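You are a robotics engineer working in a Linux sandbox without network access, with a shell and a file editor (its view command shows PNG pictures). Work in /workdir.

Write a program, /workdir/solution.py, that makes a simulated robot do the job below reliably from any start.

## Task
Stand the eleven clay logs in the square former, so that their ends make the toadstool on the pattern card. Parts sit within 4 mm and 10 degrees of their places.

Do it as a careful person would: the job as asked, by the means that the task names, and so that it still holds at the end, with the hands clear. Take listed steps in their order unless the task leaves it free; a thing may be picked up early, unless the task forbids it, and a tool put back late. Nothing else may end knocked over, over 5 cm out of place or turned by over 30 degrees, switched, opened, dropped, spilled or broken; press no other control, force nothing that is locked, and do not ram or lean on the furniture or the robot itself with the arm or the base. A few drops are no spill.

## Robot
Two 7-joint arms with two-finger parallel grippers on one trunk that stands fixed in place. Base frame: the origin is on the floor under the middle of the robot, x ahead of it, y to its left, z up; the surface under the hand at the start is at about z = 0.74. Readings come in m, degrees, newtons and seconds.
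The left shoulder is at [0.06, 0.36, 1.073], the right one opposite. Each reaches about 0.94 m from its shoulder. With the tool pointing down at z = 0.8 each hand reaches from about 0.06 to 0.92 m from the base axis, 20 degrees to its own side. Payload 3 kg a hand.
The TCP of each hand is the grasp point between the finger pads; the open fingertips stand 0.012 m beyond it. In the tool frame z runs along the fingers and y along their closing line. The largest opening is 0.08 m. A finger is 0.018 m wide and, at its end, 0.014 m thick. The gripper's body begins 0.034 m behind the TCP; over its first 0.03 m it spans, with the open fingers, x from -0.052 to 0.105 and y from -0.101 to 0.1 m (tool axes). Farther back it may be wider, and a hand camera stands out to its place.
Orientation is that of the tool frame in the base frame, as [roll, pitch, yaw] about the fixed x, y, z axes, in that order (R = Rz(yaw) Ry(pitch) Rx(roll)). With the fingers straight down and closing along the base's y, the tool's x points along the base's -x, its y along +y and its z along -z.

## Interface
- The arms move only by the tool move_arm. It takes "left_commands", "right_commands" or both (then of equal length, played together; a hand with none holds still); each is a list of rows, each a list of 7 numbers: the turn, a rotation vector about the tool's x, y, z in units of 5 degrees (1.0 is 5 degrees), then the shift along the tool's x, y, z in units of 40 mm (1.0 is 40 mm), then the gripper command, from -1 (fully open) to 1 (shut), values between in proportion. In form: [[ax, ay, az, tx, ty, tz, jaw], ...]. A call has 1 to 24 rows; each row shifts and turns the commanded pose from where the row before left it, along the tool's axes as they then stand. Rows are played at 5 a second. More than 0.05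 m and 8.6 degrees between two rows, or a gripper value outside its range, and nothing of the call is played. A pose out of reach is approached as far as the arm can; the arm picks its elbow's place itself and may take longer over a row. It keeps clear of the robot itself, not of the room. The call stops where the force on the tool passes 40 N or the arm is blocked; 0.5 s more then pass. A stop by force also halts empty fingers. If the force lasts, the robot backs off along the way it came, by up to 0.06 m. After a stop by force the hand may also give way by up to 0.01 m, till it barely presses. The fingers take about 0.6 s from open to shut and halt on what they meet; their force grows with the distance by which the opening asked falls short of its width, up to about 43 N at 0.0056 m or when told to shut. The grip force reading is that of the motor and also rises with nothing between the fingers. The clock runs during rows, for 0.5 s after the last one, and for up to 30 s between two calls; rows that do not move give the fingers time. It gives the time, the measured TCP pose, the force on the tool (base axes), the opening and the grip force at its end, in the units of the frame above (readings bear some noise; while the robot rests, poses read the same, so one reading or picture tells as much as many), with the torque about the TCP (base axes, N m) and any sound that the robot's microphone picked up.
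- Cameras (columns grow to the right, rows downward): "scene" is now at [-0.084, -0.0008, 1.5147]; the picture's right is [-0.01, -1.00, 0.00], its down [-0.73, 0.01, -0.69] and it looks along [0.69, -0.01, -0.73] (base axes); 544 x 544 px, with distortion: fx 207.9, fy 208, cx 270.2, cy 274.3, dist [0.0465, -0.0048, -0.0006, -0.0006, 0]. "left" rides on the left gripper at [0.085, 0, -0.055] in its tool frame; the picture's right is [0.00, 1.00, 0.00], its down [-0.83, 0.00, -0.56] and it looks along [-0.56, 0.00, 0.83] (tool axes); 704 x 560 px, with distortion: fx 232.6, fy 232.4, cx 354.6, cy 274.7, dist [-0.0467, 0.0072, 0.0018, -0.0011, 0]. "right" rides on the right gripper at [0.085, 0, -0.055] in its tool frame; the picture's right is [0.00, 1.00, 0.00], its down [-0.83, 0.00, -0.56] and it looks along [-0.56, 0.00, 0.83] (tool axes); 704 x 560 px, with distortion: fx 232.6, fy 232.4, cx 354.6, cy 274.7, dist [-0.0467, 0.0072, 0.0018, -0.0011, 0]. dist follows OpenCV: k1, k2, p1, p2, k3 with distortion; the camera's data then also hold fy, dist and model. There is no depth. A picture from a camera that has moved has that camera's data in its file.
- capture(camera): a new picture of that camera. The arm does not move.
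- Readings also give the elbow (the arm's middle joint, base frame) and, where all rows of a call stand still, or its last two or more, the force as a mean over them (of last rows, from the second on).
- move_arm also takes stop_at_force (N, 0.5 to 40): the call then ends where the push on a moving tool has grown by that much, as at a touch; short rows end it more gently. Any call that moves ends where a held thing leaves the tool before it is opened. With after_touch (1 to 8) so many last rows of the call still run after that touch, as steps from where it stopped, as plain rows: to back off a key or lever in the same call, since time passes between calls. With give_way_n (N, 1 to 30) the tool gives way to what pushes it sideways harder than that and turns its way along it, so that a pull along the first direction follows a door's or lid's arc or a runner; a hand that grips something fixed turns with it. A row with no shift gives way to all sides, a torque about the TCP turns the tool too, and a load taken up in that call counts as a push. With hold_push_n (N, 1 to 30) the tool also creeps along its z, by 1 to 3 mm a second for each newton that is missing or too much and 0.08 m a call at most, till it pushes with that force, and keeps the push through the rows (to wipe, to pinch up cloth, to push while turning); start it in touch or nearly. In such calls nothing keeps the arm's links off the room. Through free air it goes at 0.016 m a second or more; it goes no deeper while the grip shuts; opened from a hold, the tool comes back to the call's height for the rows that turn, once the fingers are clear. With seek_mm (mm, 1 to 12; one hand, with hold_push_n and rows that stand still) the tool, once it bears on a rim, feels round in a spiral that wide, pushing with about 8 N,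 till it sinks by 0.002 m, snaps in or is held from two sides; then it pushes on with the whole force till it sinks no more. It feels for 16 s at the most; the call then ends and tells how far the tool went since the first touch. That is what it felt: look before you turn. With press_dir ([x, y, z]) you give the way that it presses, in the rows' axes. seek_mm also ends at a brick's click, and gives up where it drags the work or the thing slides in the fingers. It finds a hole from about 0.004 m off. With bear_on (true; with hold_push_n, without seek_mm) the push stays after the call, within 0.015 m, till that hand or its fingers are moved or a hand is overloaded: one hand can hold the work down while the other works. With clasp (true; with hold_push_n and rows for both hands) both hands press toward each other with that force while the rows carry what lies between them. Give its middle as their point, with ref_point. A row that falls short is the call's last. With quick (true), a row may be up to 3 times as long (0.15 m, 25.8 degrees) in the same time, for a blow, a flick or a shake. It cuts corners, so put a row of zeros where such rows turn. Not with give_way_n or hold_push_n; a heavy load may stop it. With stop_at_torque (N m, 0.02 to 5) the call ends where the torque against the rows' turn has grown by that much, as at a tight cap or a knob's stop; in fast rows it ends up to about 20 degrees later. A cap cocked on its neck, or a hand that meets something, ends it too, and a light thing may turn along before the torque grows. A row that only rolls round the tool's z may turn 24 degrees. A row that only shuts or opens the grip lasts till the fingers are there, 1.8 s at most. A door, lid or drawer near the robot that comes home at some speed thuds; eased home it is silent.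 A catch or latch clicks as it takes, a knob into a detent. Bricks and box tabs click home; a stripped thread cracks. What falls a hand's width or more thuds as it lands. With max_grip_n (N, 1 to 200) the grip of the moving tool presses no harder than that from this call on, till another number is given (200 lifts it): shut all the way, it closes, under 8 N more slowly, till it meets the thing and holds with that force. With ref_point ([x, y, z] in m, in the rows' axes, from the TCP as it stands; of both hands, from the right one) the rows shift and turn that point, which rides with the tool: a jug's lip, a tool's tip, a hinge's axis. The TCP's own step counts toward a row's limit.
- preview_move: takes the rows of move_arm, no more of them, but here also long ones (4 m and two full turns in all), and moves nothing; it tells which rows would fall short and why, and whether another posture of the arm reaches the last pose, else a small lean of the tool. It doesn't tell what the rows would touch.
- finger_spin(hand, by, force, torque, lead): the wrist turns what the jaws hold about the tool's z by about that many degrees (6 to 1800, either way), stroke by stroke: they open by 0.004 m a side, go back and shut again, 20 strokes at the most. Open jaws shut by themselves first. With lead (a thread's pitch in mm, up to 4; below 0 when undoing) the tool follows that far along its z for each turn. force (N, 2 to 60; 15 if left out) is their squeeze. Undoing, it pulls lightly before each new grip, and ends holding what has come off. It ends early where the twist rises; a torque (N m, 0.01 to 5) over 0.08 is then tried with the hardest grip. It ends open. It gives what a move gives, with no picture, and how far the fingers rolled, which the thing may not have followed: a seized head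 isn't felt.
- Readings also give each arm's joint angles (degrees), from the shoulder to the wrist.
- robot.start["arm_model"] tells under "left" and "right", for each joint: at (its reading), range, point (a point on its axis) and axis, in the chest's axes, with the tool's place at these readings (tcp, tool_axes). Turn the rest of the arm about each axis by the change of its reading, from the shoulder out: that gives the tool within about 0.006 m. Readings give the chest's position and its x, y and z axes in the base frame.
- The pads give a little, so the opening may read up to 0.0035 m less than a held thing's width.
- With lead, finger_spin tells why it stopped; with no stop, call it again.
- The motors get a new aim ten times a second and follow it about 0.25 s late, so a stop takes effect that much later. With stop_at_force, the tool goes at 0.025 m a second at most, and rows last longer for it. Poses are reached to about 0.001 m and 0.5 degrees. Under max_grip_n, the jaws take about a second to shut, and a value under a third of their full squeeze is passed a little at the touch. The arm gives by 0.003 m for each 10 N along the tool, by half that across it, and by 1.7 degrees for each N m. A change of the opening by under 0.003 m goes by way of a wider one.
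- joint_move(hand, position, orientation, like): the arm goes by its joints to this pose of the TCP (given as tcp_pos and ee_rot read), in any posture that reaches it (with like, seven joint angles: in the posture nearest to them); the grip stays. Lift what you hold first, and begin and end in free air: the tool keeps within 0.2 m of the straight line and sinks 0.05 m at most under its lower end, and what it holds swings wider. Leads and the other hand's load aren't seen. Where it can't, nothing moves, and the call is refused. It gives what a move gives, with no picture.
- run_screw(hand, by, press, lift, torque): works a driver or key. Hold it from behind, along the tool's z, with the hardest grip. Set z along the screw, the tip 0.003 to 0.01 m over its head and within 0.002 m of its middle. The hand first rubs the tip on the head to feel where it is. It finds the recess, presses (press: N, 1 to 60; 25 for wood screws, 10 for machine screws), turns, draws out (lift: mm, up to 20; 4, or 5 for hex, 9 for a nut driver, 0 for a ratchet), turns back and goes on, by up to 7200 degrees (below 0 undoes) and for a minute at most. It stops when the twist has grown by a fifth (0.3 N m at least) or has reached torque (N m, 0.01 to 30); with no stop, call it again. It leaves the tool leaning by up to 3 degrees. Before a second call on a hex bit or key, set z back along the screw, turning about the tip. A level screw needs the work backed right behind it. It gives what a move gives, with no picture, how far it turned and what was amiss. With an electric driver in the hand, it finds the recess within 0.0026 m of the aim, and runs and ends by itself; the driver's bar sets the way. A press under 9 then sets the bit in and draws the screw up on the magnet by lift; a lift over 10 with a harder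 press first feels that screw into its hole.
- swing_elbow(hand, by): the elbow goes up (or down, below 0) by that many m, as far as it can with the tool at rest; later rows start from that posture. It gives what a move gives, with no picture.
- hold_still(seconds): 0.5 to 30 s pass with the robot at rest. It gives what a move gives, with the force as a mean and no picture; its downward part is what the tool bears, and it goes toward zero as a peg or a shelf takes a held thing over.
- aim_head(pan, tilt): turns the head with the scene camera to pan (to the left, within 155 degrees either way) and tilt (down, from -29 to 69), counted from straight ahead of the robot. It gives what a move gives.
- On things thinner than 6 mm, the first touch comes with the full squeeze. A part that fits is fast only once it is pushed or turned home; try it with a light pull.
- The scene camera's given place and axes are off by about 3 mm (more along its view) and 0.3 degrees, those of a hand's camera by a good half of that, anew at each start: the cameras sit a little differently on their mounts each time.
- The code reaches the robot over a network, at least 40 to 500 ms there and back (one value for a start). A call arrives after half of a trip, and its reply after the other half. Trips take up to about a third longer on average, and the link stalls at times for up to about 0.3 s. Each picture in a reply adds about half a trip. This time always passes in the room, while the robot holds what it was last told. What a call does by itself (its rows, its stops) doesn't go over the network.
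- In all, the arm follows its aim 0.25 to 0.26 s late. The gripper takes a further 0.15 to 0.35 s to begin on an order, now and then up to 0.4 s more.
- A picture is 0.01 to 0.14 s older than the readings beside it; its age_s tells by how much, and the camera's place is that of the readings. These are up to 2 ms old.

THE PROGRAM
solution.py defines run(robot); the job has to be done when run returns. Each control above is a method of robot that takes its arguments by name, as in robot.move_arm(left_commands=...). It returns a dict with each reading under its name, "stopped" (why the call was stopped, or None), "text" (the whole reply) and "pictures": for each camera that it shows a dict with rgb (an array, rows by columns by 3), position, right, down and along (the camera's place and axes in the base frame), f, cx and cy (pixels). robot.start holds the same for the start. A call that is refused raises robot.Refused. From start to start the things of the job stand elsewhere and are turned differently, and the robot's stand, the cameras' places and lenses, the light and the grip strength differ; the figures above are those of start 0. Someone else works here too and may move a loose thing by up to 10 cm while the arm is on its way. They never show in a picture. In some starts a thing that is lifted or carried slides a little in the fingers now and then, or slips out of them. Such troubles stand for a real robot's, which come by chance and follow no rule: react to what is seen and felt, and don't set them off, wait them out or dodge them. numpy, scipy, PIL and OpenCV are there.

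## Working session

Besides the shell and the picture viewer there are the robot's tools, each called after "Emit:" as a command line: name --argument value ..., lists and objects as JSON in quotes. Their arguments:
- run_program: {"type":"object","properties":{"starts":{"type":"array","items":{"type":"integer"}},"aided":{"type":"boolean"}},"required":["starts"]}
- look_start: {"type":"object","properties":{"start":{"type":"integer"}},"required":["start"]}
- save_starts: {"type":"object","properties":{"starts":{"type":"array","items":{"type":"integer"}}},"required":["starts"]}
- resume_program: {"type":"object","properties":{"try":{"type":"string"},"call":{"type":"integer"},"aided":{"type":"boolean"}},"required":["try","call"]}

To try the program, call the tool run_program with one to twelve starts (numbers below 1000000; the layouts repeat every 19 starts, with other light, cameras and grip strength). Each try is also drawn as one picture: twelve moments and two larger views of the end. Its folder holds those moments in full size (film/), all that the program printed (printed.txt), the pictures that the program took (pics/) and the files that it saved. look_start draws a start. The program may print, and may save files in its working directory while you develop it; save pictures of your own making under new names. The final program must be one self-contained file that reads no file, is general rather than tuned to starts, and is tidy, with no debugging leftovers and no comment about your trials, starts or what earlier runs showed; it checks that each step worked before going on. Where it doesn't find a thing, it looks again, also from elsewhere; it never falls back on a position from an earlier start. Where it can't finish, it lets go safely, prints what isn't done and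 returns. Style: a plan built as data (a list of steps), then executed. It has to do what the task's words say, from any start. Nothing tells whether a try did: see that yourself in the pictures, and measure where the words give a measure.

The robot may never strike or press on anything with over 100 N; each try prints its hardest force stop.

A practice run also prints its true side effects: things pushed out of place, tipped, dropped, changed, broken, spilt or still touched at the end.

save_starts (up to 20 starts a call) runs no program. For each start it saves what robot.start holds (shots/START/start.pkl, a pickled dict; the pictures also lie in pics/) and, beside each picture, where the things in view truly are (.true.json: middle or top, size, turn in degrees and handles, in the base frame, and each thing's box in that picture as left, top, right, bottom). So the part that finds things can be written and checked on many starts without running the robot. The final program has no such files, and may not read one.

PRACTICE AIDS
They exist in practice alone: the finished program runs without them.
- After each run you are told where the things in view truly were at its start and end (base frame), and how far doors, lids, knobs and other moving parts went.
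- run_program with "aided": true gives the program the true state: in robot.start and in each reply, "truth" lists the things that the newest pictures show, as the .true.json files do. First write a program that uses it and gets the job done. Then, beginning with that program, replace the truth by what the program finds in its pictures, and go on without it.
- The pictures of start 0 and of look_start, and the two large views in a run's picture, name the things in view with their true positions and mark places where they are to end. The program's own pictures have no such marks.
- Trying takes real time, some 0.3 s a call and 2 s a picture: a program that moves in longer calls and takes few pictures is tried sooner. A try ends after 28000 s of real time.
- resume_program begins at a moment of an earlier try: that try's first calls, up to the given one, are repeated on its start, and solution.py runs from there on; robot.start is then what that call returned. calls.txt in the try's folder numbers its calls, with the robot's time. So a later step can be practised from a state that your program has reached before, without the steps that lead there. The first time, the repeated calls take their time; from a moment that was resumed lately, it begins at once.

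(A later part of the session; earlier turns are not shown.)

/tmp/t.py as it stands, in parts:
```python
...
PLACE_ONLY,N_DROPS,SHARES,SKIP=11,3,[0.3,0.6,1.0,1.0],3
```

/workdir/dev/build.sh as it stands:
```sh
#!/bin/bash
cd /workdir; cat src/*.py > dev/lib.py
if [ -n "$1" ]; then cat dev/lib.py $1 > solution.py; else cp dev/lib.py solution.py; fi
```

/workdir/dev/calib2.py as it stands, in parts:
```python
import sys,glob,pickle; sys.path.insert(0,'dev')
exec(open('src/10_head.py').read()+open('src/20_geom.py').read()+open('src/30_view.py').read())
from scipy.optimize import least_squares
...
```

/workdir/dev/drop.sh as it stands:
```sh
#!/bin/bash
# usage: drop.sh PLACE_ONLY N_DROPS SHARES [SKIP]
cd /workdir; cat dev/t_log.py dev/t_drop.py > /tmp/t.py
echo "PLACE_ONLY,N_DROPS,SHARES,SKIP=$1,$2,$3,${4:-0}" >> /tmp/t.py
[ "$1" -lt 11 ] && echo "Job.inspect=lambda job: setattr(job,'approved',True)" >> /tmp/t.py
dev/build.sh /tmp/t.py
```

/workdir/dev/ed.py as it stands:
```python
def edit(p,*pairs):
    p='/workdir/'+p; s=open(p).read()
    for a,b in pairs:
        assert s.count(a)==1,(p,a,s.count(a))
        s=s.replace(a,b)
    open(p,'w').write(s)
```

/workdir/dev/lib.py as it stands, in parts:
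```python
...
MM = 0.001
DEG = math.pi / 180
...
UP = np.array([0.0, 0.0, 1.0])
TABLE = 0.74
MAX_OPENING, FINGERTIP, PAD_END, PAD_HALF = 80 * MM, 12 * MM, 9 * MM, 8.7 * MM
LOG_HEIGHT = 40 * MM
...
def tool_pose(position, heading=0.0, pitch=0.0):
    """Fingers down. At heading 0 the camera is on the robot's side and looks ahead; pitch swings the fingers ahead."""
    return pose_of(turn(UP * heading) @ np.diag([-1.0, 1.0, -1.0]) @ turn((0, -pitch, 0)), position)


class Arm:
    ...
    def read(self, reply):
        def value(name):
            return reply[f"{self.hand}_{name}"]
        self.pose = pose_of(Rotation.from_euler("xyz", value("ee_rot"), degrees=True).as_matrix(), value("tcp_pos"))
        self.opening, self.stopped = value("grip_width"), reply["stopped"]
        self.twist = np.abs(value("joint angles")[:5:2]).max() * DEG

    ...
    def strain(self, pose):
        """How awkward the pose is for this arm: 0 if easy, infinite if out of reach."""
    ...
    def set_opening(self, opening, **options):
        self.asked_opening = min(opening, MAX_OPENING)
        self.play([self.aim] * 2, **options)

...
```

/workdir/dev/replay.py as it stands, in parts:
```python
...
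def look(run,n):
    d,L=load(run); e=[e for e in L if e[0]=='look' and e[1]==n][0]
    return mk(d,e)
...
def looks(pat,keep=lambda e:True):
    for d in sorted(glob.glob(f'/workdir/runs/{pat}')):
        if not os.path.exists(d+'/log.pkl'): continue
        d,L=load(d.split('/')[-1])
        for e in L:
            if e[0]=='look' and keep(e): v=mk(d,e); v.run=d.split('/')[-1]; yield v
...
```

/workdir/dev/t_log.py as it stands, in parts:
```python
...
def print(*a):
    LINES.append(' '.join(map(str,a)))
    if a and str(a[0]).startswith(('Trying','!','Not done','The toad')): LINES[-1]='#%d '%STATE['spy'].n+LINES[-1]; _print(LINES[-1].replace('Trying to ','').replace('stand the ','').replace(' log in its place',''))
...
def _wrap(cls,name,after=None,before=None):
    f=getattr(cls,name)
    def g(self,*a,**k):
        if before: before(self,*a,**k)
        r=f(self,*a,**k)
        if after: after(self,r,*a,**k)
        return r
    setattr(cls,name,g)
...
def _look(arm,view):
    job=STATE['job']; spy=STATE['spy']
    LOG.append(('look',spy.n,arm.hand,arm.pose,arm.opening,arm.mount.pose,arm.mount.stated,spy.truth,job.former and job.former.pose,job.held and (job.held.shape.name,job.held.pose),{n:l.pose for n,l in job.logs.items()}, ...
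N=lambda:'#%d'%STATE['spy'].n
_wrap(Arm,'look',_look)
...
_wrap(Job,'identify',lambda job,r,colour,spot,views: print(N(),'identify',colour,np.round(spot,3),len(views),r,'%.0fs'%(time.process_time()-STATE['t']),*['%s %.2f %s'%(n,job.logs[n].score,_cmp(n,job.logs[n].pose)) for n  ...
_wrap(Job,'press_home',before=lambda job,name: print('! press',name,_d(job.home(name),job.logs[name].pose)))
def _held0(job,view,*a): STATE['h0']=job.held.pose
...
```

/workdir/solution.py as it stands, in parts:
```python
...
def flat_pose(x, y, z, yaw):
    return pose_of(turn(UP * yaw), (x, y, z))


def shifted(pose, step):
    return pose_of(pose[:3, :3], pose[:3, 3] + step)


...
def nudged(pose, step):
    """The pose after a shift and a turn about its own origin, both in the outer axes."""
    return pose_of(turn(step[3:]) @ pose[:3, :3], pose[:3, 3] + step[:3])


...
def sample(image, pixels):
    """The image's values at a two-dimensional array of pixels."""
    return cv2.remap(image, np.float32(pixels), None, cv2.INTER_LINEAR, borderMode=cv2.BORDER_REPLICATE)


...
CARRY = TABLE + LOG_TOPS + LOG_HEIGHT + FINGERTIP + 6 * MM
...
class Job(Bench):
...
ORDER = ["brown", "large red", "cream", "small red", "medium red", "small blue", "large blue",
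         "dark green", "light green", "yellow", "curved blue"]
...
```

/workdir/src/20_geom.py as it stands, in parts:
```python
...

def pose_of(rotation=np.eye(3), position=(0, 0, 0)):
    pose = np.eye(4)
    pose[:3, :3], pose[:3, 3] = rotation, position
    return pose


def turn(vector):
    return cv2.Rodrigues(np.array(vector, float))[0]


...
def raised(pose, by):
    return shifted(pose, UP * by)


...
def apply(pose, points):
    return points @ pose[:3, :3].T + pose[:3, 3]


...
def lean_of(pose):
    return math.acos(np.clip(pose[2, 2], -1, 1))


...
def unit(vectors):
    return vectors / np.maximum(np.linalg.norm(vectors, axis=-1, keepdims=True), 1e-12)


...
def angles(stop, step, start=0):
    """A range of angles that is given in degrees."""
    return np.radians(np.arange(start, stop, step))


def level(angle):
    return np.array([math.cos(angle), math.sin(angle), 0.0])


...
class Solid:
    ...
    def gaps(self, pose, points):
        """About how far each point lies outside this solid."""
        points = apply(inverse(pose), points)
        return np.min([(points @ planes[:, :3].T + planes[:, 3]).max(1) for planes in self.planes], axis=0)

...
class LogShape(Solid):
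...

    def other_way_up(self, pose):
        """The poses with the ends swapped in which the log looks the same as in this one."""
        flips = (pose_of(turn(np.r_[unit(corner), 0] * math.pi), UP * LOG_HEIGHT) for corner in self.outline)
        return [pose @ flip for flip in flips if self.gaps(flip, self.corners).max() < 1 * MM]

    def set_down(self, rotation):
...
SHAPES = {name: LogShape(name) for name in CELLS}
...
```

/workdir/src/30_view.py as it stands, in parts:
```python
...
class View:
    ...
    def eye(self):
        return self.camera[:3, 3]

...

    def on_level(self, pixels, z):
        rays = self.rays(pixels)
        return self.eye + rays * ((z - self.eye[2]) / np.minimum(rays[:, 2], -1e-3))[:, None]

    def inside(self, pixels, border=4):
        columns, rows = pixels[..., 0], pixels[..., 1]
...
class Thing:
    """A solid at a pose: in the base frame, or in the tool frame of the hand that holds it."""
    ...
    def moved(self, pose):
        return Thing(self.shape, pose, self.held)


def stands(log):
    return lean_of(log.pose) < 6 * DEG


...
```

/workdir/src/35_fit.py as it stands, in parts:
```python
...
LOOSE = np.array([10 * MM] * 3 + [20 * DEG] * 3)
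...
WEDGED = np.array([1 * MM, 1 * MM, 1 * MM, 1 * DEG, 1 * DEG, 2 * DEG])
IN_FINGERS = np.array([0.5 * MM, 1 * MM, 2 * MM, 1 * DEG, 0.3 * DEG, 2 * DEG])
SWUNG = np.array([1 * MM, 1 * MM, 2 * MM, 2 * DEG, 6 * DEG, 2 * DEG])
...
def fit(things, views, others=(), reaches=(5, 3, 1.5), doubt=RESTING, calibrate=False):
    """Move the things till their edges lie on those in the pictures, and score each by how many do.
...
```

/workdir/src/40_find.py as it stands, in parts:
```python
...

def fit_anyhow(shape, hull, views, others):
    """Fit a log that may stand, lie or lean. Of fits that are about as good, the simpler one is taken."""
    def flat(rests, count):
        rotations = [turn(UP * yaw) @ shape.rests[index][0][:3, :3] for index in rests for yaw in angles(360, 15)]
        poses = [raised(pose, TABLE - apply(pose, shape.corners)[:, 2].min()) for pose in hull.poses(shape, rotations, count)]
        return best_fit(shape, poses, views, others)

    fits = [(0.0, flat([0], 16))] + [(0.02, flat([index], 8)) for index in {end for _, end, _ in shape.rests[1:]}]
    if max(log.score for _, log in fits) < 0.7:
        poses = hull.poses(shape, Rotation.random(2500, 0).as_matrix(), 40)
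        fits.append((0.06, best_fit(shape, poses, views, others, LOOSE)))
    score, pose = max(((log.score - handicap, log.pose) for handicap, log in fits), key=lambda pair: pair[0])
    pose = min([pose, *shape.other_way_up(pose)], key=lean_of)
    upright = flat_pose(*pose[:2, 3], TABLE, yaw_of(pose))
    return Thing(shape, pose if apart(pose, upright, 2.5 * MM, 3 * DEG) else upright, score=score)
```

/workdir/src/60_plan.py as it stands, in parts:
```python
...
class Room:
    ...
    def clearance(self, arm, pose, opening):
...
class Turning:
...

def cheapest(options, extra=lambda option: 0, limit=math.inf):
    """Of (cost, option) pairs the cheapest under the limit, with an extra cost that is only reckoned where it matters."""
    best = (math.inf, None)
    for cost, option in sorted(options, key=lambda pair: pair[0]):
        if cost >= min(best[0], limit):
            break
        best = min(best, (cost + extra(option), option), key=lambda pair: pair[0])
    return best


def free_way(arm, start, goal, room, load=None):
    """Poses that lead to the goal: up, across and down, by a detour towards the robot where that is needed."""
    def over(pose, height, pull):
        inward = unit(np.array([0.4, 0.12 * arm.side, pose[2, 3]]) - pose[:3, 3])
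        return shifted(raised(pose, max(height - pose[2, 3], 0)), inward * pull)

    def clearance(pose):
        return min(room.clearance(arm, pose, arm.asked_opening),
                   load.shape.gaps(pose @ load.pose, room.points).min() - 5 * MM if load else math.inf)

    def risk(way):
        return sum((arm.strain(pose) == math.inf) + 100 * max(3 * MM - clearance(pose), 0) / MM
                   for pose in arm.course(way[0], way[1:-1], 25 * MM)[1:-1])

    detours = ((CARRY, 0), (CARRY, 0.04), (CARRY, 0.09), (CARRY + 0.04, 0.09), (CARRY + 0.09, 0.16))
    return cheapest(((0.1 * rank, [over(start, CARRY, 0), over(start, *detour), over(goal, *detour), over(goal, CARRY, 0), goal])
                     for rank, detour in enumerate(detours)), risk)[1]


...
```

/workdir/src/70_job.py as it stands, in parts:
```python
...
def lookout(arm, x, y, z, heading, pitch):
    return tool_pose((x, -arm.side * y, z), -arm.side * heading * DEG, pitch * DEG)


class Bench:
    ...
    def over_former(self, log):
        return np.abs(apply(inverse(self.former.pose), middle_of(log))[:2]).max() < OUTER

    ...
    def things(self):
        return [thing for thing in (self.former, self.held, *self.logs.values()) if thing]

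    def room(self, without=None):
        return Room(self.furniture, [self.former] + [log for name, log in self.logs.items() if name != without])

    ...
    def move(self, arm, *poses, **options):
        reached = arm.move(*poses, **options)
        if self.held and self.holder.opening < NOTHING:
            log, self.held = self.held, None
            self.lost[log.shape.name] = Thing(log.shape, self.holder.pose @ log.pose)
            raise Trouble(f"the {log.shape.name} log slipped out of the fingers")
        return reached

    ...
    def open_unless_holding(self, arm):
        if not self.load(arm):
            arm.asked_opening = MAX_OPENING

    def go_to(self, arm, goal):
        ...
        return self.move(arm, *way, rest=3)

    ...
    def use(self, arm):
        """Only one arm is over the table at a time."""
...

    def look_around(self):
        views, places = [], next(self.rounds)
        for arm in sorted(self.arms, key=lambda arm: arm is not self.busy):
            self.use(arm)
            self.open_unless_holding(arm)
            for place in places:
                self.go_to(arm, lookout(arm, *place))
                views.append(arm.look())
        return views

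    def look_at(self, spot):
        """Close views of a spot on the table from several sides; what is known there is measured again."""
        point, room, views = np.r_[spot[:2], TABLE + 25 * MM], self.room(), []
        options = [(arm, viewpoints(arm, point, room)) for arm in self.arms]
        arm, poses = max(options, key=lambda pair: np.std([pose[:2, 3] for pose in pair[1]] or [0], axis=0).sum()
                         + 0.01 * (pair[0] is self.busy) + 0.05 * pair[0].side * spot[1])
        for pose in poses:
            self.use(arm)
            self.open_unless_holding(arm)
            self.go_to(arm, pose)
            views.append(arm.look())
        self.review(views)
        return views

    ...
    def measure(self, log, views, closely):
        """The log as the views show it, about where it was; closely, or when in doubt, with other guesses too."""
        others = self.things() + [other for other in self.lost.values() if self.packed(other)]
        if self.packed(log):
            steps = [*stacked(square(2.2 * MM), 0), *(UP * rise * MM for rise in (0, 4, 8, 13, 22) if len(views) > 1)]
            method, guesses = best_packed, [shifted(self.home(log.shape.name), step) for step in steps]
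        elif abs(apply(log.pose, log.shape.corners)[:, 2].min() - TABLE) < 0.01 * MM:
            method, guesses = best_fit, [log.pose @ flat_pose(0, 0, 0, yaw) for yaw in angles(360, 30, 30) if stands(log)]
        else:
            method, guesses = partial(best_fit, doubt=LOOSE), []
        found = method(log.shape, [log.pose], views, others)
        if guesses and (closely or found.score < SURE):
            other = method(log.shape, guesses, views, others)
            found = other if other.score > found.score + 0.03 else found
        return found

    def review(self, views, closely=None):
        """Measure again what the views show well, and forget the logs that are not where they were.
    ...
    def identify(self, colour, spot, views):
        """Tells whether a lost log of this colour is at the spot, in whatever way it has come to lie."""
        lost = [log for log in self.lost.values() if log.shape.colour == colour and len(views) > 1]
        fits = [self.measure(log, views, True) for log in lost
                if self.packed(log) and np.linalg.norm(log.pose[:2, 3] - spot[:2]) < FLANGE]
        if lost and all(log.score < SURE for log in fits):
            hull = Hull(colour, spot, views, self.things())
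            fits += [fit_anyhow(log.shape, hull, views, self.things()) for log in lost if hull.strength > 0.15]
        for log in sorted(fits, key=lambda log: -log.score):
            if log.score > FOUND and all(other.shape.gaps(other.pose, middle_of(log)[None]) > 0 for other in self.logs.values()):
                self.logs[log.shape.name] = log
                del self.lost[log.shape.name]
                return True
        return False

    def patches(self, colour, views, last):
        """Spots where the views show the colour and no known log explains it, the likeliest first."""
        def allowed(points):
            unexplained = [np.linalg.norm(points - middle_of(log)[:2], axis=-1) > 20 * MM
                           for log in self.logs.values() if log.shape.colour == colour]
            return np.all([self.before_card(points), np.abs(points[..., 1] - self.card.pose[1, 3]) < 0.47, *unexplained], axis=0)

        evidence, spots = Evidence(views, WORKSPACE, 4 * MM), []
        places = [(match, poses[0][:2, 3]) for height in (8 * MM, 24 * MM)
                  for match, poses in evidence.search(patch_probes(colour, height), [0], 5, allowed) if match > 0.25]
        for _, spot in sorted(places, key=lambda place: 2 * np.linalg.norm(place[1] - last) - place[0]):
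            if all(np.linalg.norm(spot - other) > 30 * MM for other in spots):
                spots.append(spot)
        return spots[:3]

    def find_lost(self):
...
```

```bash
cd /workdir; export OMP_NUM_THREADS=1; python - <<'E'
import sys; sys.path.insert(0,'dev'); from ed import edit
edit('src/20_geom.py',
('''    def other_way_up(self, pose):
        """The poses with the ends swapped in which the log looks the same as in this one."""
        flips = (pose_of(turn(np.r_[unit(corner), 0] * math.pi), UP * LOG_HEIGHT) for corner in self.outline)
        return [pose @ flip for flip in flips if self.gaps(flip, self.corners).max() < 1 * MM]
''','''    def lowest(self, pose):
        return apply(pose, self.corners)[:, 2].min()

    @cached_property
    def flip(self):
        """The half turn that swaps the log's ends and leaves it looking almost the same, if there is one."""
        flips = (pose_of(turn(level(angle) * math.pi), UP * LOG_HEIGHT) for angle in angles(180, 1))
        return cheapest((self.gaps(flip, self.corners).max(), flip) for flip in flips, limit=1.2 * MM)[1]

    def other_way_up(self, pose):
        return raised(pose @ self.flip, self.lowest(pose) - self.lowest(pose @ self.flip))
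'''.replace("cheapest((self.gaps(flip, self.corners).max(), flip) for flip in flips, limit","cheapest([(self.gaps(flip, self.corners).max(), flip) for flip in flips], limit")))
edit('src/30_view.py',
('''    def on_level(self, pixels, z):
        rays = self.rays(pixels)
        return self.eye + rays * ((z - self.eye[2]) / np.minimum(rays[:, 2], -1e-3))[:, None]

''',''))
edit('src/40_find.py',
('''def fit_anyhow(shape, hull, views, others):
    """Fit a log that may stand, lie or lean. Of fits that are about as good, the simpler one is taken."""
''','''def fit_anyhow(shape, expected, hull, views, others):
    """Fit a log that may stand, lie or lean. Of fits that are about as good, the simpler one is taken.

    A log whose ends are almost alike is taken to be upright if it stands, and else to point as expected.
    """
'''),
('''raised(pose, TABLE - apply(pose, shape.corners)[:, 2].min())''','''raised(pose, TABLE - shape.lowest(pose))'''),
('''    pose = min([pose, *shape.other_way_up(pose)], key=lean_of)
''','''    if shape.flip is not None and pose[:3, 2] @ (expected[:3, 2] + 2 * UP) < -0.5:
        pose = shape.other_way_up(pose)
'''))
s=open('src/60_plan.py').read()
i=s.index('def cheapest('); j=s.index('def free_way(')
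block=s[i:j]; s=s[:i]+s[j:]
s+='''

def overheads(arm, point, room):
    """Up to three poses, turned well apart, that have the hand's camera at this point."""
    poses = [tool_pose(point, heading) @ pose_of(position=-arm.mount.pose[:3, 3]) for heading in angles(360, 20)]
    poses = [pose for pose in poses if arm.strain(pose) < 1.5 and room.clearance(arm, pose, MAX_OPENING) > 5 * MM]
    return sorted(poses, key=arm.heading)[::max(len(poses) // 3, 1)][:3]
'''
open('src/60_plan.py','w').write(s)
edit('src/20_geom.py',('''def pose_of(rotation''',block+'def pose_of(rotation'))
edit('src/70_job.py',
('''        reached = arm.move(*poses, **options)
        if self.held and self.holder.opening''','''        reached = arm.move(*poses, **options)
        if "left the tool" in str(arm.stopped):
            arm.set_opening(arm.asked_opening)
        if self.held and self.holder.opening'''),
('''    def look_around(self):
        views, places = [], next(self.rounds)
        for arm in sorted(self.arms, key=lambda arm: arm is not self.busy):
            self.use(arm)
            self.open_unless_holding(arm)
            for place in places:
                self.go_to(arm, lookout(arm, *place))
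                views.append(arm.look())
        return views
''','''    def look_from(self, arm, pose):
        self.use(arm)
        self.open_unless_holding(arm)
        self.go_to(arm, pose)
        return arm.look()

    def look_around(self):
        arms, places = sorted(self.arms, key=lambda arm: arm is not self.busy), next(self.rounds)
        return [self.look_from(arm, lookout(arm, *place)) for arm in arms for place in places]
'''),
('''        point, room, views = np.r_[spot[:2], TABLE + 25 * MM], self.room(), []
''','''        point, room = np.r_[spot[:2], TABLE + 25 * MM], self.room()
'''),
('''        for pose in poses:
            self.use(arm)
            self.open_unless_holding(arm)
            self.go_to(arm, pose)
            views.append(arm.look())
        self.review(views)
''','''        views = [self.look_from(arm, pose) for pose in poses]
        self.review(views)
'''),
('''abs(apply(log.pose, log.shape.corners)[:, 2].min() - TABLE)''','''abs(log.shape.lowest(log.pose) - TABLE)'''),
('''fit_anyhow(log.shape, hull,''','''fit_anyhow(log.shape, log.pose, hull,'''),
('''                del self.lost[log.shape.name]
                return True
        return False
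''','''                del self.lost[log.shape.name]
                if log.shape.flip is not None and stands(log) and not self.over_former(log):
                    self.tell_ends(log)
                return True
        return False

    def tell_ends(self, log):
        """Which end is up, where both are almost alike, shows only in close views from straight above."""
        def score(pose):
            trials = [log.moved(pose) for _ in views]
            for trial, view in zip(trials, views):
                fit([trial], [view], self.things(), (7, 4, 2.5, 1.5, 1.5), SCALED)
            return sum(trial.score for trial in trials)

        options = [(arm, overheads(arm, log.pose[:3, 3] + UP * 0.125, self.room())) for arm in self.arms]
        arm, poses = max(options, key=lambda pair: (len(pair[1]), pair[0] is self.busy))
        views = [self.look_from(arm, pose) for pose in poses]
        log.pose = max(log.pose, log.shape.other_way_up(log.pose), key=score)
'''))
edit('src/35_fit.py',('''IN_FINGERS =''','''SCALED = np.array([3 * MM] * 3 + [1e-6, 1e-6, 5 * DEG])
IN_FINGERS ='''))
edit('dev/t_log.py',("sys._getframe(2).f_code.co_name))\nN=","next(f.f_code.co_name for k in range(2,6) for f in [sys._getframe(k)] if f.f_code.co_name not in ('look_from','<listcomp>'))))\nN="),
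("_wrap(Job,'press_home'","""_wrap(Job,'tell_ends',lambda job,r,log: print('! ends',log.shape.name,'lean %.0f'%(lean_of(log.pose)/DEG),'true tilt',STATE['spy'].truth.get(log.shape.name,{}).get('tilt')))
_wrap(Job,'press_home'"""))
E
dev/build.sh dev/t_log.py; cd dev; python - <<'E'
from replay import *
print({n:s.flip is not None for n,s in SHAPES.items()})
D=[]
for v in looks('030*',lambda e:e[-1]=='overhead'):
    name=min(('yellow','curved blue'),key=lambda n:np.linalg.norm(v.logs[n].pose[:2,3]-v.eye[:2]))
    log=v.logs[name]; s=log.shape; out=[]
    for doubt in (SCALED,WEDGED,LOOSE):
        r=[]
        for p in (log.pose,s.other_way_up(log.pose)):
            q=Thing(s,p); fit([q],[v],v.things,(7,4,2.5,1.5,1.5),doubt); r.append(q)
        out.append(r[0].score-r[1].score)
    D.append(out)
D=np.array(D); print(D.mean(0),D.std(0),D.min(0),(D<0).sum(0), D.reshape(-1,3,3).mean(1).min(0))
E
```

```text
{'yellow': True, 'curved blue': True, 'large red': False, 'small red': False, 'medium red': False, 'brown': True, 'small blue': True, 'cream': False, 'large blue': False, 'dark green': False, 'light green': False}
[0.06 0.09 0.34] [0.03 0.04 0.13] [-0.03 -0.05 -0.11] [2 1 1] [0.03 0.04 0.17]
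```

```bash
cd /workdir/dev; export OMP_NUM_THREADS=1; python - <<'E'
from replay import *
D=[]
for v in looks('030*',lambda e:e[-1]=='overhead'):
    name=min(('yellow','curved blue'),key=lambda n:np.linalg.norm(v.logs[n].pose[:2,3]-v.eye[:2]))
    log=v.logs[name]; s=SHAPES['yellow' if name!='yellow' else 'curved blue']; out=[]
    up=log.pose@flat_pose(0,0,0,(90 if name=='yellow' else -90)*DEG)
    others=[t for t in v.things if t is not log]
    for doubt in (SCALED,WEDGED,LOOSE):
        r=[]
        for p in (s.other_way_up(up),up):
            q=Thing(s,p); fit([q],[v],others,(7,4,2.5,1.5,1.5),doubt); r.append(q)
        out.append(r[0].score-r[1].score)
    D.append(out+[r[1].score])
D=np.array(D); print(D.mean(0),D.std(0),D.min(0),(D<0).sum(0), D.reshape(-1,3,4).mean(1).min(0))
E
cd ..; cat > dev/t_drop.py <<'E'

# ------------- deliberate drops (development only)
import random
DROPS={}
_travel=Job.travel
def _drop_travel(job,arm,goal):
    if job.held and sys._getframe(1).f_code.co_name in ('set_in','g') and job.held.shape.name in DROPS:
        name=job.held.shape.name; share,tilt=DROPS.pop(name)
        a=raised(arm.aim,CARRY-arm.aim[2,3]); b=raised(goal,CARRY-goal[2,3])
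        p=shifted(a,(b-a)[:3,3]*share); q=nudged(p,np.r_[0,0,0,level(random.uniform(0,7))*tilt*DEG])
        arm.move(a,q); arm.set_opening(arm.opening+0.02); arm.asked_opening=0; arm.move(arm.aim,rest=4); arm.set_opening(0)
        print('! dropped',name,share,tilt)
    return _travel(job,arm,goal)
Job.travel=_drop_travel
_run2=run
def run(robot):
    seed=int(abs(robot.start['right_tcp_pos'][0])*1e4); random.seed(seed)
    for n in random.sample(ORDER[SKIP:PLACE_ONLY],min(N_DROPS,PLACE_ONLY-SKIP)) if isinstance(N_DROPS,int) else N_DROPS: DROPS[n]=(random.choice(SHARES),random.choice([8,15,20]))
    del ORDER[PLACE_ONLY:]
    _run2(robot)
E
dev/drop.sh 11 "['brown','small blue','yellow','curved blue']" "[0.2,0.4,0.6]" 0; tail -1 solution.py
```

```text
[0.06 0.09 0.13 0.69] [0.03 0.04 0.11 0.07] [-0.03 -0.1  -0.16  0.48] [1 1 7 0] [ 0.02  0.04 -0.01  0.59]
PLACE_ONLY,N_DROPS,SHARES,SKIP=11,['brown','small blue','yellow','curved blue'],[0.2,0.4,0.6],0
```

Emit:
run_program --starts '[88,89,90,91]' --aided true

```text
start 88: the program ran to its end; ended at 1733 s after 697 calls; force stops 0; side effects: none; picture: runs/031_start88/film.png
truly, at the start (base frame, m): square cane former middle [0.626, -0.081, 0.756], turned 13.0 degrees; dark green clay log middle [0.647, -0.355, 0.76], turned 108.0 degrees; light green clay log middle [0.664, 0.028, 0.76], turned 21.0 degrees; small blue clay log middle [0.483, 0.051, 0.76], turned -127.0 degrees; cream clay log middle [0.745, -0.045, 0.76], turned -153.0 degrees; large blue clay log middle [0.729, -0.193, 0.76], turned -104.0 degrees; brown clay log middle [0.716, 0.034, 0.76], turned -69.0 degrees; small red clay log middle [0.558, -0.18, 0.76], turned 76.0 degrees; large red clay log middle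 [0.477, -0.105, 0.76], turned -68.0 degrees; medium red clay log middle [0.628, -0.274, 0.76], turned -98.0 degrees; yellow clay log middle [0.592, 0.023, 0.76], turned -167.0 degrees; curved blue clay log middle [0.51, -0.181, 0.76], turned 35.0 degrees; tiny purple toadstool middle [0.469, 0.262, 0.758], turned -90.0 degrees; stone well middle [0.537, 0.26, 0.75], turned -90.0 degrees; blue garden seat middle [0.599, 0.26, 0.755], turned -102.0 degrees; tiny yellow toadstool middle [0.482, 0.327, 0.758], turned -90.0 degrees
truly, at the end (base frame, m): square cane former middle [0.626, -0.081, 0.756], turned 13.0 degrees; dark green clay log middle [0.594, -0.075, 0.77], turned -78.0 degrees; light green clay log middle [0.601, -0.106, 0.77], turned -76.0 degrees; small blue clay log middle [0.613, -0.06, 0.77], turned -76.0 degrees; cream clay log middle [0.611, -0.08, 0.77], turned -78.0 degrees; large blue clay log middle [0.622, -0.104, 0.77], turned -77.0 degrees; brown clay log middle [0.626, -0.082, 0.77], turned -76.0 degrees; small red clay log middle [0.637, -0.053, 0.77], turned -77.0 degrees; large red clay log middle [0.645, -0.077, 0.77], turned -76.0 degrees; medium red clay log middle [0.647, -0.097, 0.77], turned -76.0 degrees; yellow clay log middle [0.642, -0.054, 0.77], turned -77.0 degrees; curved blue clay log middle [0.652, -0.097, 0.77], turned -77.0 degrees; baking pin middle [0.622, -0.485, 0.818], turned -90.0 degrees; baking pin middle [0.672, -0.485, 0.818], turned -90.0 degrees; garden base middle [0.582, 0.512, 0.753], turned -90.0 degrees; baking pin middle [0.722, -0.485, 0.818], turned -90.0 degrees
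#26 ! dropped brown 0.4 8
#27 brown: the brown log slipped out of the fingers.
#51 brown: the cream log is not as it was.
#70 brown: the brown log slipped out of the fingers.
#88 brown: the brown log slipped out of the fingers.
#155 brown: the brown log slipped out of the fingers.
#173 brown: the brown log is not as it was.
#215 ! ends brown lean 0 true tilt 0
#320 ! dropped small blue 0.4 8
#321 small blue: the small blue log slipped out of the fingers.
#375 ! ends small blue lean 0 true tilt 0
#461 ! dropped yellow 0.2 8
#462 yellow: the yellow log slipped out of the fingers.
#538 ! ends yellow lean 0 true tilt 0
#568 ! dropped curved blue 0.2 8
#570 curved blue: the curved blue log slipped out of the fingers.
#614 ! ends curved blue lean 180 true tilt 180
#668 ! ends curved blue lean 0 true tilt 0
#697 The toadstool stands in the former.

start 89: the program ran to its end; ended at 1515 s after 600 calls; force stops 0; side effects: none; picture: runs/031_start89/film.png
truly, at the start (base frame, m): square cane former middle [0.7, -0.086, 0.756], turned 154.0 degrees; dark green clay log middle [0.517, 0.005, 0.76], turned -40.0 degrees; light green clay log middle [0.582, 0.116, 0.76], turned 74.0 degrees; small blue clay log middle [0.635, 0.134, 0.76], turned 88.0 degrees; cream clay log middle [0.567, -0.118, 0.76], turned -148.0 degrees; large blue clay log middle [0.692, -0.29, 0.76], turned 157.0 degrees; brown clay log middle [0.453, -0.164, 0.76], turned 14.0 degrees; small red clay log middle [0.538, -0.3, 0.76], turned 80.0 degrees; large red clay log middle [0.455, 0.008, 0.76], turned -95.0 degrees; medium red clay log middle [0.53, -0.191, 0.76], turned -21.0 degrees; yellow clay log middle [0.752, 0.066, 0.76], turned -66.0 degrees; curved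 blue clay log middle [0.703, -0.227, 0.76], turned -159.0 degrees; baking pin middle [0.622, -0.485, 0.818], turned -90.0 degrees; baking pin middle [0.672, -0.485, 0.818], turned -90.0 degrees; baking pin middle [0.722, -0.485, 0.818], turned -90.0 degrees; drilled pin block middle [0.672, -0.485, 0.754], turned -90.0 degrees
truly, at the end (base frame, m): square cane former middle [0.7, -0.086, 0.756], turned 154.0 degrees; dark green clay log middle [0.679, -0.062, 0.77], turned -116.0 degrees; light green clay log middle [0.664, -0.092, 0.77], turned -115.0 degrees; small blue clay log middle [0.702, -0.062, 0.77], turned -115.0 degrees; cream clay log middle [0.688, -0.077, 0.77], turned -116.0 degrees; large blue clay log middle [0.683, -0.102, 0.77], turned -116.0 degrees; brown clay log middle [0.7, -0.086, 0.77], turned -116.0 degrees; small red clay log middle [0.726, -0.071, 0.77], turned -117.0 degrees; large red clay log middle [0.718, -0.095, 0.77], turned -116.0 degrees; medium red clay log middle [0.706, -0.112, 0.77], turned -116.0 degrees; yellow clay log middle [0.73, -0.075, 0.77], turned -116.0 degrees; curved blue clay log middle [0.71, -0.117, 0.77], turned -116.0 degrees; baking pin middle [0.622, -0.485, 0.818], turned -90.0 degrees; baking pin middle [0.672, -0.485, 0.818], turned -90.0 degrees; garden base middle [0.582, 0.512, 0.753], turned -90.0 degrees; baking pin middle [0.722, -0.485, 0.818], turned -90.0 degrees
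#28 ! dropped brown 0.2 20
#29 brown: the brown log slipped out of the fingers.
#96 ! ends brown lean 0 true tilt 0
#194 ! dropped small blue 0.4 8
#196 small blue: the small blue log slipped out of the fingers.
#263 ! ends small blue lean 0 true tilt 0
#270 small blue: the small blue log has moved in the fingers.
#353 ! dropped yellow 0.2 15
#354 yellow: the yellow log slipped out of the fingers.
#403 yellow: the yellow log slipped out of the fingers.
#450 ! ends yellow lean 180 true tilt 180
#500 ! ends yellow lean 0 true tilt 0
#526 ! dropped curved blue 0.6 20
#527 curved blue: the curved blue log slipped out of the fingers.
#573 ! ends curved blue lean 0 true tilt 0
#600 The toadstool stands in the former.

start 90: the program ran to its end; ended at 1995 s after 687 calls; force stops 0; side effects: none; picture: runs/031_start90/film.png
truly, at the start (base frame, m): square cane former middle [0.534, -0.193, 0.756], turned 35.0 degrees; dark green clay log middle [0.646, -0.227, 0.76], turned -66.0 degrees; light green clay log middle [0.746, 0.113, 0.76], turned -129.0 degrees; small blue clay log middle [0.731, -0.072, 0.76], turned 16.0 degrees; cream clay log middle [0.785, -0.088, 0.76], turned 127.0 degrees; large blue clay log middle [0.683, -0.053, 0.76], turned -179.0 degrees; brown clay log middle [0.759, 0.043, 0.76], turned -121.0 degrees; small red clay log middle [0.724, -0.253, 0.76], turned -105.0 degrees; large red clay log middle [0.637, 0.153, 0.76], turned 107.0 degrees; medium red clay log middle [0.83, -0.148, 0.76], turned 29.0 degrees; yellow clay log middle [0.681, -0.145, 0.76], turned 122.0 degrees; curved blue clay log middle [0.831, -0.24, 0.76], turned -121.0 degrees; baking pin middle [0.672, -0.435, 0.818], turned -90.0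 degrees; baking pin middle [0.722, -0.435, 0.818], turned -90.0 degrees; baking pin middle [0.772, -0.435, 0.818], turned -90.0 degrees; tiny purple toadstool middle [0.519, 0.312, 0.758], turned -90.0 degrees
truly, at the end (base frame, m): square cane former middle [0.534, -0.193, 0.756], turned 35.0 degrees; dark green clay log middle [0.503, -0.199, 0.77], turned -55.0 degrees; light green clay log middle [0.522, -0.226, 0.77], turned -56.0 degrees; small blue clay log middle [0.514, -0.179, 0.77], turned -54.0 degrees; cream clay log middle [0.52, -0.197, 0.77], turned -54.0 degrees; large blue clay log middle [0.539, -0.214, 0.77], turned -54.0 degrees; brown clay log middle [0.535, -0.193, 0.77], turned -54.0 degrees; small red clay log middle [0.534, -0.163, 0.77], turned -55.0 degrees; large red clay log middle [0.551, -0.181, 0.77], turned -54.0 degrees; medium red clay log middle [0.56, -0.199, 0.77], turned -54.0 degrees; yellow clay log middle [0.54, -0.16, 0.77], turned -55.0 degrees; curved blue clay log middle [0.566, -0.198, 0.77], turned -54.0 degrees; garden base middle [0.632, 0.562, 0.753], turned -90.0 degrees; baking pin middle [0.672, -0.435, 0.818], turned -90.0 degrees; tiny orange toadstool middle [0.482, 0.447, 0.758], turned -90.0 degrees; baking pin middle [0.722, -0.435, 0.818], turned -90.0 degrees
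#28 ! dropped brown 0.4 20
#29 brown: the brown log slipped out of the fingers.
#77 ! ends brown lean 0 true tilt 0
#145 small red: the small red log met the rim.
#204 ! dropped small blue 0.2 8
#205 small blue: the small blue log slipped out of the fingers.
#229 ! ends small blue lean 0 true tilt 0
#319 ! dropped yellow 0.2 8
#321 yellow: the yellow log slipped out of the fingers.
#387 ! ends yellow lean 0 true tilt 0
#422 ! dropped curved blue 0.2 15
#423 curved blue: the curved blue log slipped out of the fingers.
#521 ! ends curved blue lean 180 true tilt 180
#547 curved blue: the curved blue log is not as wide in the fingers as it should be.
#562 ! ends curved blue lean 180 true tilt 180
#641 ! ends curved blue lean 0 true tilt 0
#687 The toadstool stands in the former.

start 91: the program ran to its end; ended at 1109 s after 584 calls; force stops 0; side effects: none; picture: runs/031_start91/film.png
truly, at the start (base frame, m): square cane former middle [0.749, 0.052, 0.756], turned -20.0 degrees; dark green clay log middle [0.547, 0.026, 0.76], turned 176.0 degrees; light green clay log middle [0.679, 0.225, 0.76], turned -22.0 degrees; small blue clay log middle [0.606, 0.186, 0.76], turned -65.0 degrees; cream clay log middle [0.754, -0.073, 0.76], turned -94.0 degrees; large blue clay log middle [0.884, -0.024, 0.76], turned -59.0 degrees; brown clay log middle [0.871, 0.183, 0.76], turned 117.0 degrees; small red clay log middle [0.73, 0.235, 0.76], turned 110.0 degrees; large red clay log middle [0.768, -0.182, 0.76], turned 101.0 degrees; medium red clay log middle [0.815, -0.094, 0.76], turned -40.0 degrees; yellow clay log middle [0.681, -0.093, 0.76], turned -63.0 degrees; curved blue clay log middle [0.771, -0.29, 0.76], turned 143.0 degrees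; tiny purple toadstool middle [0.569, 0.362, 0.758], turned -90.0 degrees; tiny yellow toadstool middle [0.582, 0.427, 0.758], turned -90.0 degrees; stone well middle [0.637, 0.36, 0.75], turned -90.0 degrees; orange snail middle [0.646, 0.433, 0.756], turned -70.0 degrees
truly, at the end (base frame, m): square cane former middle [0.749, 0.052, 0.756], turned -20.0 degrees; dark green clay log middle [0.547, 0.026, 0.76], turned 176.0 degrees; light green clay log middle [0.679, 0.225, 0.76], turned -22.0 degrees; small blue clay log middle [0.606, 0.186, 0.76], turned -65.0 degrees; cream clay log middle [0.754, -0.073, 0.76], turned -94.0 degrees; large blue clay log middle [0.884, -0.024, 0.76], turned -59.0 degrees; brown clay log middle [0.883, 0.099, 0.746], turned 108.0 degrees; small red clay log middle [0.73, 0.235, 0.76], turned 110.0 degrees; large red clay log middle [0.768, -0.182, 0.76], turned 101.0 degrees; medium red clay log middle [0.815, -0.094, 0.76], turned -40.0 degrees; yellow clay log middle [0.658, -0.016, 0.753], turned 46.0 degrees; curved blue clay log middle [0.771, -0.29, 0.76], turned 143.0 degrees; tiny orange toadstool middle [0.532, 0.497, 0.758], turned -90.0 degrees; tiny yellow toadstool middle [0.582, 0.427, 0.758], turned -90.0 degrees; orange snail middle [0.646, 0.433, 0.756], turned -70.0 degrees; garden base middle [0.682, 0.612, 0.753], turned -90.0 degrees
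#27 ! dropped brown 0.2 20
#28 brown: the brown log slipped out of the fingers.
#574 brown: the yellow log slipped out of the fingers.
#583 brown: no grip reaches the brown log.
#583 brown: no grip reaches the brown log.
#583 brown: no grip reaches the brown log.
#583 brown: no grip reaches the brown log.
#583 brown: no grip reaches the brown log.
#583 brown: no grip reaches the brown log.
#583 brown: no grip reaches the brown log.
#584 Not done: brown; large red; cream; small red; medium red; small blue; large blue; dark green; light green; yellow; curved blue; check the finished picture.
```

```bash
cd /workdir; grep -v "former 0\|preview\|held\|STOP\|measure\|forget\|width\|true:" runs/031_start91/log.txt | cut -c1-170 | head -60; echo; sed -n '1,/ends brown/p' runs/031_start88/log.txt | grep -v "former 0\|preview\|measure\|forget\|true:" | cut -c1-190
```

```text
#18 survey [[85.5, 1.6, -57.8], [85.4, 1.1, -56.9]] 0.69 {} []
#18 pick brown left firm cost 2.8 pitch -22 roll 0 w 11.0 closing [-0. -1.  0.] put lean 0 put pitch -22
#27 ! dropped brown 0.2 20
#28 Trying to stand the brown log in its place: the brown log slipped out of the fingers.
#37 identify brown [0.749 0.053] 4 False 1s
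#46 identify brown [0.866 0.104] 4 True 3s brown 0.82 centre [-0.3 -0.5 -0.5] tilt 90 vs 90
   #49 joint_move left [16.0, 3.0, -36.7, 123.5, 2.0, 54.0, -21.8] [-19.9, 2.5, -0.5, 123.4, -0.2, 54.0, -20.3] [0.5691, 0.55, 1.02] None
#50 pick yellow right firm cost 0.0 pitch 0 roll -0 w 14.8 closing [-0.71  0.71  0.  ] put lean 0 put pitch 0
#63 pick yellow right firm cost 0.0 pitch -0 roll 0 w 14.8 closing [ 0.71 -0.71  0.  ] put lean 0 put pitch 0
#79 pick yellow left firm cost 0.0 pitch 0 roll 0 w 14.8 closing [-0.71  0.71  0.  ] put lean 0 put pitch 0
#93 pick yellow left firm cost 0.0 pitch -0 roll -0 w 14.8 closing [ 0.71 -0.71  0.  ] put lean 0 put pitch 0
   #110 joint_move left [-40.5, 2.6, 20.1, 123.3, -1.0, 54.1, -20.2] [-21.3, 2.4, 0.8, 123.4, 0.1, 54.0, -20.9] [0.5697, 0.5503, 1.0205] None
#111 pick yellow right firm cost 0.0 pitch -0 roll -0 w 14.8 closing [-0.71  0.71  0.  ] put lean 0 put pitch 0
#124 pick yellow right firm cost 0.0 pitch 0 roll 0 w 14.8 closing [ 0.71 -0.71  0.  ] put lean 0 put pitch 0
   #140 joint_move right [-45.6, 2.4, 25.1, 124.0, -1.3, 53.5, -19.6] [-26.4, 2.4, 5.9, 123.7, -0.3, 53.6, -20.3] [0.5695, -0.5507, 1.0193] None
#141 pick yellow left firm cost 0.0 pitch -0 roll -0 w 14.8 closing [-0.71  0.71  0.  ] put lean 0 put pitch 0
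#155 pick yellow left firm cost 0.0 pitch -0 roll 0 w 14.8 closing [ 0.71 -0.71  0.  ] put lean 0 put pitch 0
   #172 joint_move left [-41.9, 2.3, 21.6, 124.1, -1.0, 53.6, -19.5] [-26.2, 2.4, 5.8, 123.6, -0.2, 53.8, -20.1] [0.5693, 0.5496, 1.0197] None
#173 pick yellow right firm cost 1.8 pitch 14 roll -0 w 14.8 closing [-0.71  0.71  0.  ] put lean 0 put pitch 14
#187 pick yellow right firm cost 1.8 pitch -14 roll -0 w 14.8 closing [-0.71  0.71  0.  ] put lean 0 put pitch -14
#200 pick yellow right firm cost 1.8 pitch 14 roll 0 w 14.8 closing [ 0.71 -0.71  0.  ] put lean 0 put pitch 14
#214 pick yellow right firm cost 1.8 pitch -14 roll 0 w 14.8 closing [ 0.71 -0.71  0.  ] put lean 0 put pitch -14
   #229 joint_move right [-47.3, 2.8, 27.0, 123.5, -1.5, 54.0, -19.3] [-26.9, 2.4, 6.5, 123.5, -0.3, 54.0, -20.1] [0.5691, -0.5501, 1.0201] None
#230 pick yellow left firm cost 1.8 pitch -14 roll -0 w 14.8 closing [-0.71  0.71  0.  ] put lean 0 put pitch -14
#243 pick yellow left firm cost 1.8 pitch 14 roll 0 w 14.8 closing [ 0.71 -0.71  0.  ] put lean 0 put pitch 14
#257 pick yellow left firm cost 1.8 pitch 14 roll 0 w 14.8 closing [-0.71  0.71  0.  ] put lean 0 put pitch 14
#273 pick yellow left firm cost 1.8 pitch -14 roll -0 w 14.8 closing [ 0.71 -0.71  0.  ] put lean 0 put pitch -14
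   #290 joint_move left [-53.2, 2.7, 33.1, 123.5, -2.2, 54.1, -18.7] [-21.8, 2.4, 1.4, 123.4, -0.4, 54.0, -20.1] [0.5696, 0.5499, 1.0202] None
#291 pick yellow right firm cost 1.8 pitch 14 roll -0 w 14.8 closing [-0.71  0.71  0.  ] put lean 0 put pitch 14
#306 pick yellow right firm cost 1.8 pitch -14 roll -0 w 14.8 closing [-0.71  0.71  0.  ] put lean 0 put pitch -14
#319 pick yellow right firm cost 1.8 pitch 14 roll 0 w 14.8 closing [ 0.71 -0.71  0.  ] put lean 0 put pitch 14
#334 pick yellow right firm cost 1.8 pitch -14 roll 0 w 14.8 closing [ 0.71 -0.71  0.  ] put lean 0 put pitch -14
   #350 joint_move right [-50.4, 3.5, 30.1, 123.0, -1.9, 54.1, -19.3] [-19.6, 2.8, -0.9, 123.1, 0.3, 54.2, -20.8] [0.5704, -0.5506, 1.0196] None
#351 pick yellow left firm cost 1.8 pitch -14 roll -0 w 14.8 closing [-0.71  0.71  0.  ] put lean 0 put pitch -14
#365 pick yellow left firm cost 1.8 pitch 14 roll 0 w 14.8 closing [ 0.71 -0.71  0.  ] put lean 0 put pitch 14
#379 pick yellow left firm cost 1.8 pitch 14 roll 0 w 14.8 closing [-0.71  0.71  0.  ] put lean 0 put pitch 14
#394 pick yellow left firm cost 1.8 pitch -14 roll -0 w 14.8 closing [ 0.71 -0.71  0.  ] put lean 0 put pitch -14
   #411 joint_move left [-50.9, 2.9, 30.8, 123.5, -1.9, 54.0, -19.0] [-35.1, 2.7, 14.8, 123.2, -0.8, 54.2, -19.8] [0.5695, 0.55, 1.0199] None
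#412 pick yellow right firm cost 0.0 pitch -0 roll 0 w 14.8 closing [-0.71  0.71  0.  ] put lean 0 put pitch 0
#425 pick yellow right firm cost 0.0 pitch 0 roll 0 w 14.8 closing [ 0.71 -0.71  0.  ] put lean 0 put pitch 0
   #442 joint_move right [-41.5, 2.2, 21.3, 123.8, -0.8, 53.9, -19.8] [-25.4, 2.4, 5.0, 123.5, 0.0, 53.9, -20.5] [0.5692, -0.5495, 1.0203] None
#443 pick yellow left firm cost 0.0 pitch -0 roll 0 w 14.8 closing [-0.71  0.71  0.  ] put lean 0 put pitch 0
#456 pick yellow left firm cost 0.0 pitch -0 roll 0 w 14.8 closing [ 0.71 -0.71  0.  ] put lean 0 put pitch 0
   #473 joint_move left [-53.3, 3.2, 33.1, 123.4, -1.9, 53.9, -19.2] [-20.5, 2.6, 0.0, 123.3, 0.4, 54.0, -20.8] [0.5705, 0.5501, 1.0197] None
#474 pick yellow right firm cost 3.7 pitch 30 roll -0 w 14.8 closing [-0.71  0.71  0.  ] put lean 0 put pitch 30
#488 pick yellow right firm cost 3.7 pitch 30 roll -0 w 14.8 closing [ 0.71 -0.71  0.  ] put lean 0 put pitch 30
#505 pick yellow left firm cost 3.7 pitch 30 roll -0 w 14.8 closing [ 0.71 -0.71  0.  ] put lean 0 put pitch 30
#521 pick yellow right rough cost 4.0 pitch 0 roll 0 w 24.6 closing [1. 0. 0.] put lean 0 put pitch 0
#536 pick yellow right rough cost 4.0 pitch 0 roll -0 w 24.6 closing [-1.  0.  0.] put lean 0 put pitch 0
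#551 pick yellow left rough cost 4.0 pitch 0 roll 0 w 24.6 closing [1. 0. 0.] put lean 0 put pitch 0
#566 pick yellow left rough cost 4.0 pitch 0 roll -0 w 24.6 closing [-1.  0.  0.] put lean 0 put pitch 0
#574 Trying to stand the brown log in its place: the yellow log slipped out of the fingers.
#583 identify yellow [ 0.635 -0.026] 4 True 9s yellow 0.70 centre [ 0.   0.1 -0.5] tilt 90 vs 90
#583 Trying to stand the brown log in its place: no grip reaches the brown log.
#583 Trying to stand the brown log in its place: no grip reaches the brown log.
#583 Trying to stand the brown log in its place: no grip reaches the brown log.
#583 Trying to stand the brown log in its place: no grip reaches the brown log.
#583 Trying to stand the brown log in its place: no grip reaches the brown log.
#583 Trying to stand the brown log in its place: no grip reaches the brown log.
#583 Trying to stand the brown log in its place: no grip reaches the brown log.

#18 survey [[84.5, 0.1, -52.4], [84.7, -0.1, -53.4]] 0.71 {} []
#18 pick brown right firm cost 0.0 pitch -0 roll -0 w 11.0 closing [-0. -1.  0.] put lean 0 put pitch 0
   width 10.5 (0.3 -0.0 0.1|0.0 0.0 0.0)
#26 ! dropped brown 0.4 8
#27 Trying to stand the brown log in its place: the brown log slipped out of the fingers.
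#36 identify brown [ 0.626 -0.082] 4 False 2s
#45 identify brown [ 0.67  -0.016] 4 True 8s brown 0.81 centre [-0.4 -0.3  0.3] tilt 78 vs 78
   #48 joint_move right [-34.3, 2.6, 13.8, 123.6, -0.5, 53.7, -20.3] [-34.2, 2.6, 13.8, 123.5, -0.5, 53.8, -20.1] [0.5696, -0.5504, 1.0197] None
#49 pick brown left rough cost 2.2 pitch -4 roll -12 w 40.0 closing [-0. -0. -1.] put lean 90 put pitch 20
#51 Trying to stand the brown log in its place: the cream log is not as it was.
#59 identify cream [ 0.743 -0.045] 4 True 3s cream 0.80 (0.2 -0.5 0.0|0.0 0.0 -1.0)
#61 pick brown right rough cost 2.2 pitch 4 roll 12 w 40.0 closing [0. 0. 1.] put lean 90 put pitch -20
   width 38.9 (0.4 0.2 0.0|0.0 0.0 0.0)
#70 Trying to stand the brown log in its place: the brown log slipped out of the fingers.
#79 identify brown [ 0.533 -0.382] 4 True 6s brown 0.88 centre [ 0.2 -0.3 -0.4] tilt 90 vs 91
#80 pick brown right rough cost 0.2 pitch -1 roll 0 w 64.3 closing [-1.  0.  0.] put lean 90 put pitch 0
   width 63.3 (-0.0 -0.4 0.6|0.0 0.0 0.0)
#88 Trying to stand the brown log in its place: the brown log slipped out of the fingers.
#96 identify brown [ 0.536 -0.35 ] 4 False 0s
#105 identify brown [ 0.502 -0.456] 4 True 2s brown 0.87 centre [-0.4  0.1 -0.5] tilt 90 vs 90
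#106 pick brown right rough cost 0.9 pitch -0 roll -0 w 40.0 closing [0. 0. 1.] put lean 90 put pitch -0
   width 39.6 (-0.3 -0.2 0.0|0.0 0.0 0.0)
   #113 held 0.88  change (0.2 -0.4 0.2|-0.2 -0.1 -0.0) err centre [0.2 0.1 0.1] tilt 90 vs 90 at (236.7 -201.5 47.1|-75.1 -60.0 59.6)
   #115 STOP stopped in row 8 (right hand): touch [0.4847, -0.3356, 0.7561] [0.9, 0.4, 0.3] []
#125 identify brown [ 0.485 -0.336] 4 True 3s brown 0.90 centre [-0.  -0.4 -0.5] tilt 90 vs 90
#126 pick brown right rough cost 1.5 pitch -30 roll -0 w 40.0 closing [-0. -0. -1.] put lean 90 put pitch 60
   width 39.3 (-0.1 -0.1 0.0|0.0 0.0 0.0)
   #135 held 0.84  change (0.2 -0.5 -0.1|-0.2 0.3 0.2) err centre [ 0.  -0.3 -0. ] tilt 90 vs 90 at (204.0 -176.4 70.5|36.5 -84.3 36.4)
   #137 STOP stopped in row 6 (right hand): touch [0.4786, -0.3171, 0.7787] [-0.3, -0.2, 0.2] []
#147 identify brown [ 0.485 -0.306] 4 True 8s brown 0.48 centre [ 4.8  7.4 -0.5] tilt 90 vs 90
#148 pick brown right rough cost 0.2 pitch 0 roll -0 w 64.3 closing [ 1. -0. -0.] put lean 90 put pitch -0
   width 63.0 (0.0 0.1 0.5|0.0 0.0 0.0)
#155 Trying to stand the brown log in its place: the brown log slipped out of the fingers.
#164 identify brown [ 0.48  -0.338] 4 True 8s brown 0.49 centre [ 8.8  3.5 -0.5] tilt 90 vs 90
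#165 pick brown right rough cost 0.2 pitch -32 roll 0 w 64.3 closing [-1.  0.  0.] put lean 0 put pitch 58
   #171 joint_move right [-102.1, 32.3, 89.1, 121.5, -36.8, 63.6, 5.3] [-26.9, 2.6, 6.6, 123.1, -0.6, 54.5, -19.9] [0.5696, -0.5496, 1.0202] None
#173 Trying to stand the brown log in its place: the brown log is not as it was.
   #175 joint_move right [-40.4, 2.3, 19.9, 124.0, -0.7, 53.5, -20.0] [-20.6, 2.4, 0.1, 123.6, 0.4, 53.6, -20.6] [0.5697, -0.5502, 1.0197] None
#183 identify brown [ 0.438 -0.345] 4 True 3s brown 0.85 centre [-0.1  0.3 -0.5] tilt 90 vs 90
#184 pick brown right rough cost 0.2 pitch -32 roll 0 w 64.3 closing [-1.  0.  0.] put lean 0 put pitch 58
   width 63.3 (0.0 0.1 -0.1|0.0 0.0 0.0)
   #194 held 0.93  change (-0.1 0.7 0.7|0.3 -0.2 -0.2) err (0.2 0.3 0.2|0.5 -0.3 -0.5) at (213.1 -221.2 42.2|0.1 -0.7 -103.5)
   #196 STOP stopped in row 8 (right hand): touch [0.4597, -0.3467, 0.7739] [-0.1, -0.1, 0.6] []
   #200 joint_move right [-120.1, -25.9, 94.1, 121.4, 30.3, 60.5, -42.1] [-34.4, 2.7, 14.1, 123.4, -0.5, 53.9, -20.0] [0.5706, -0.5495, 1.0194] None
#215 ! ends brown lean 0 true tilt 0
```

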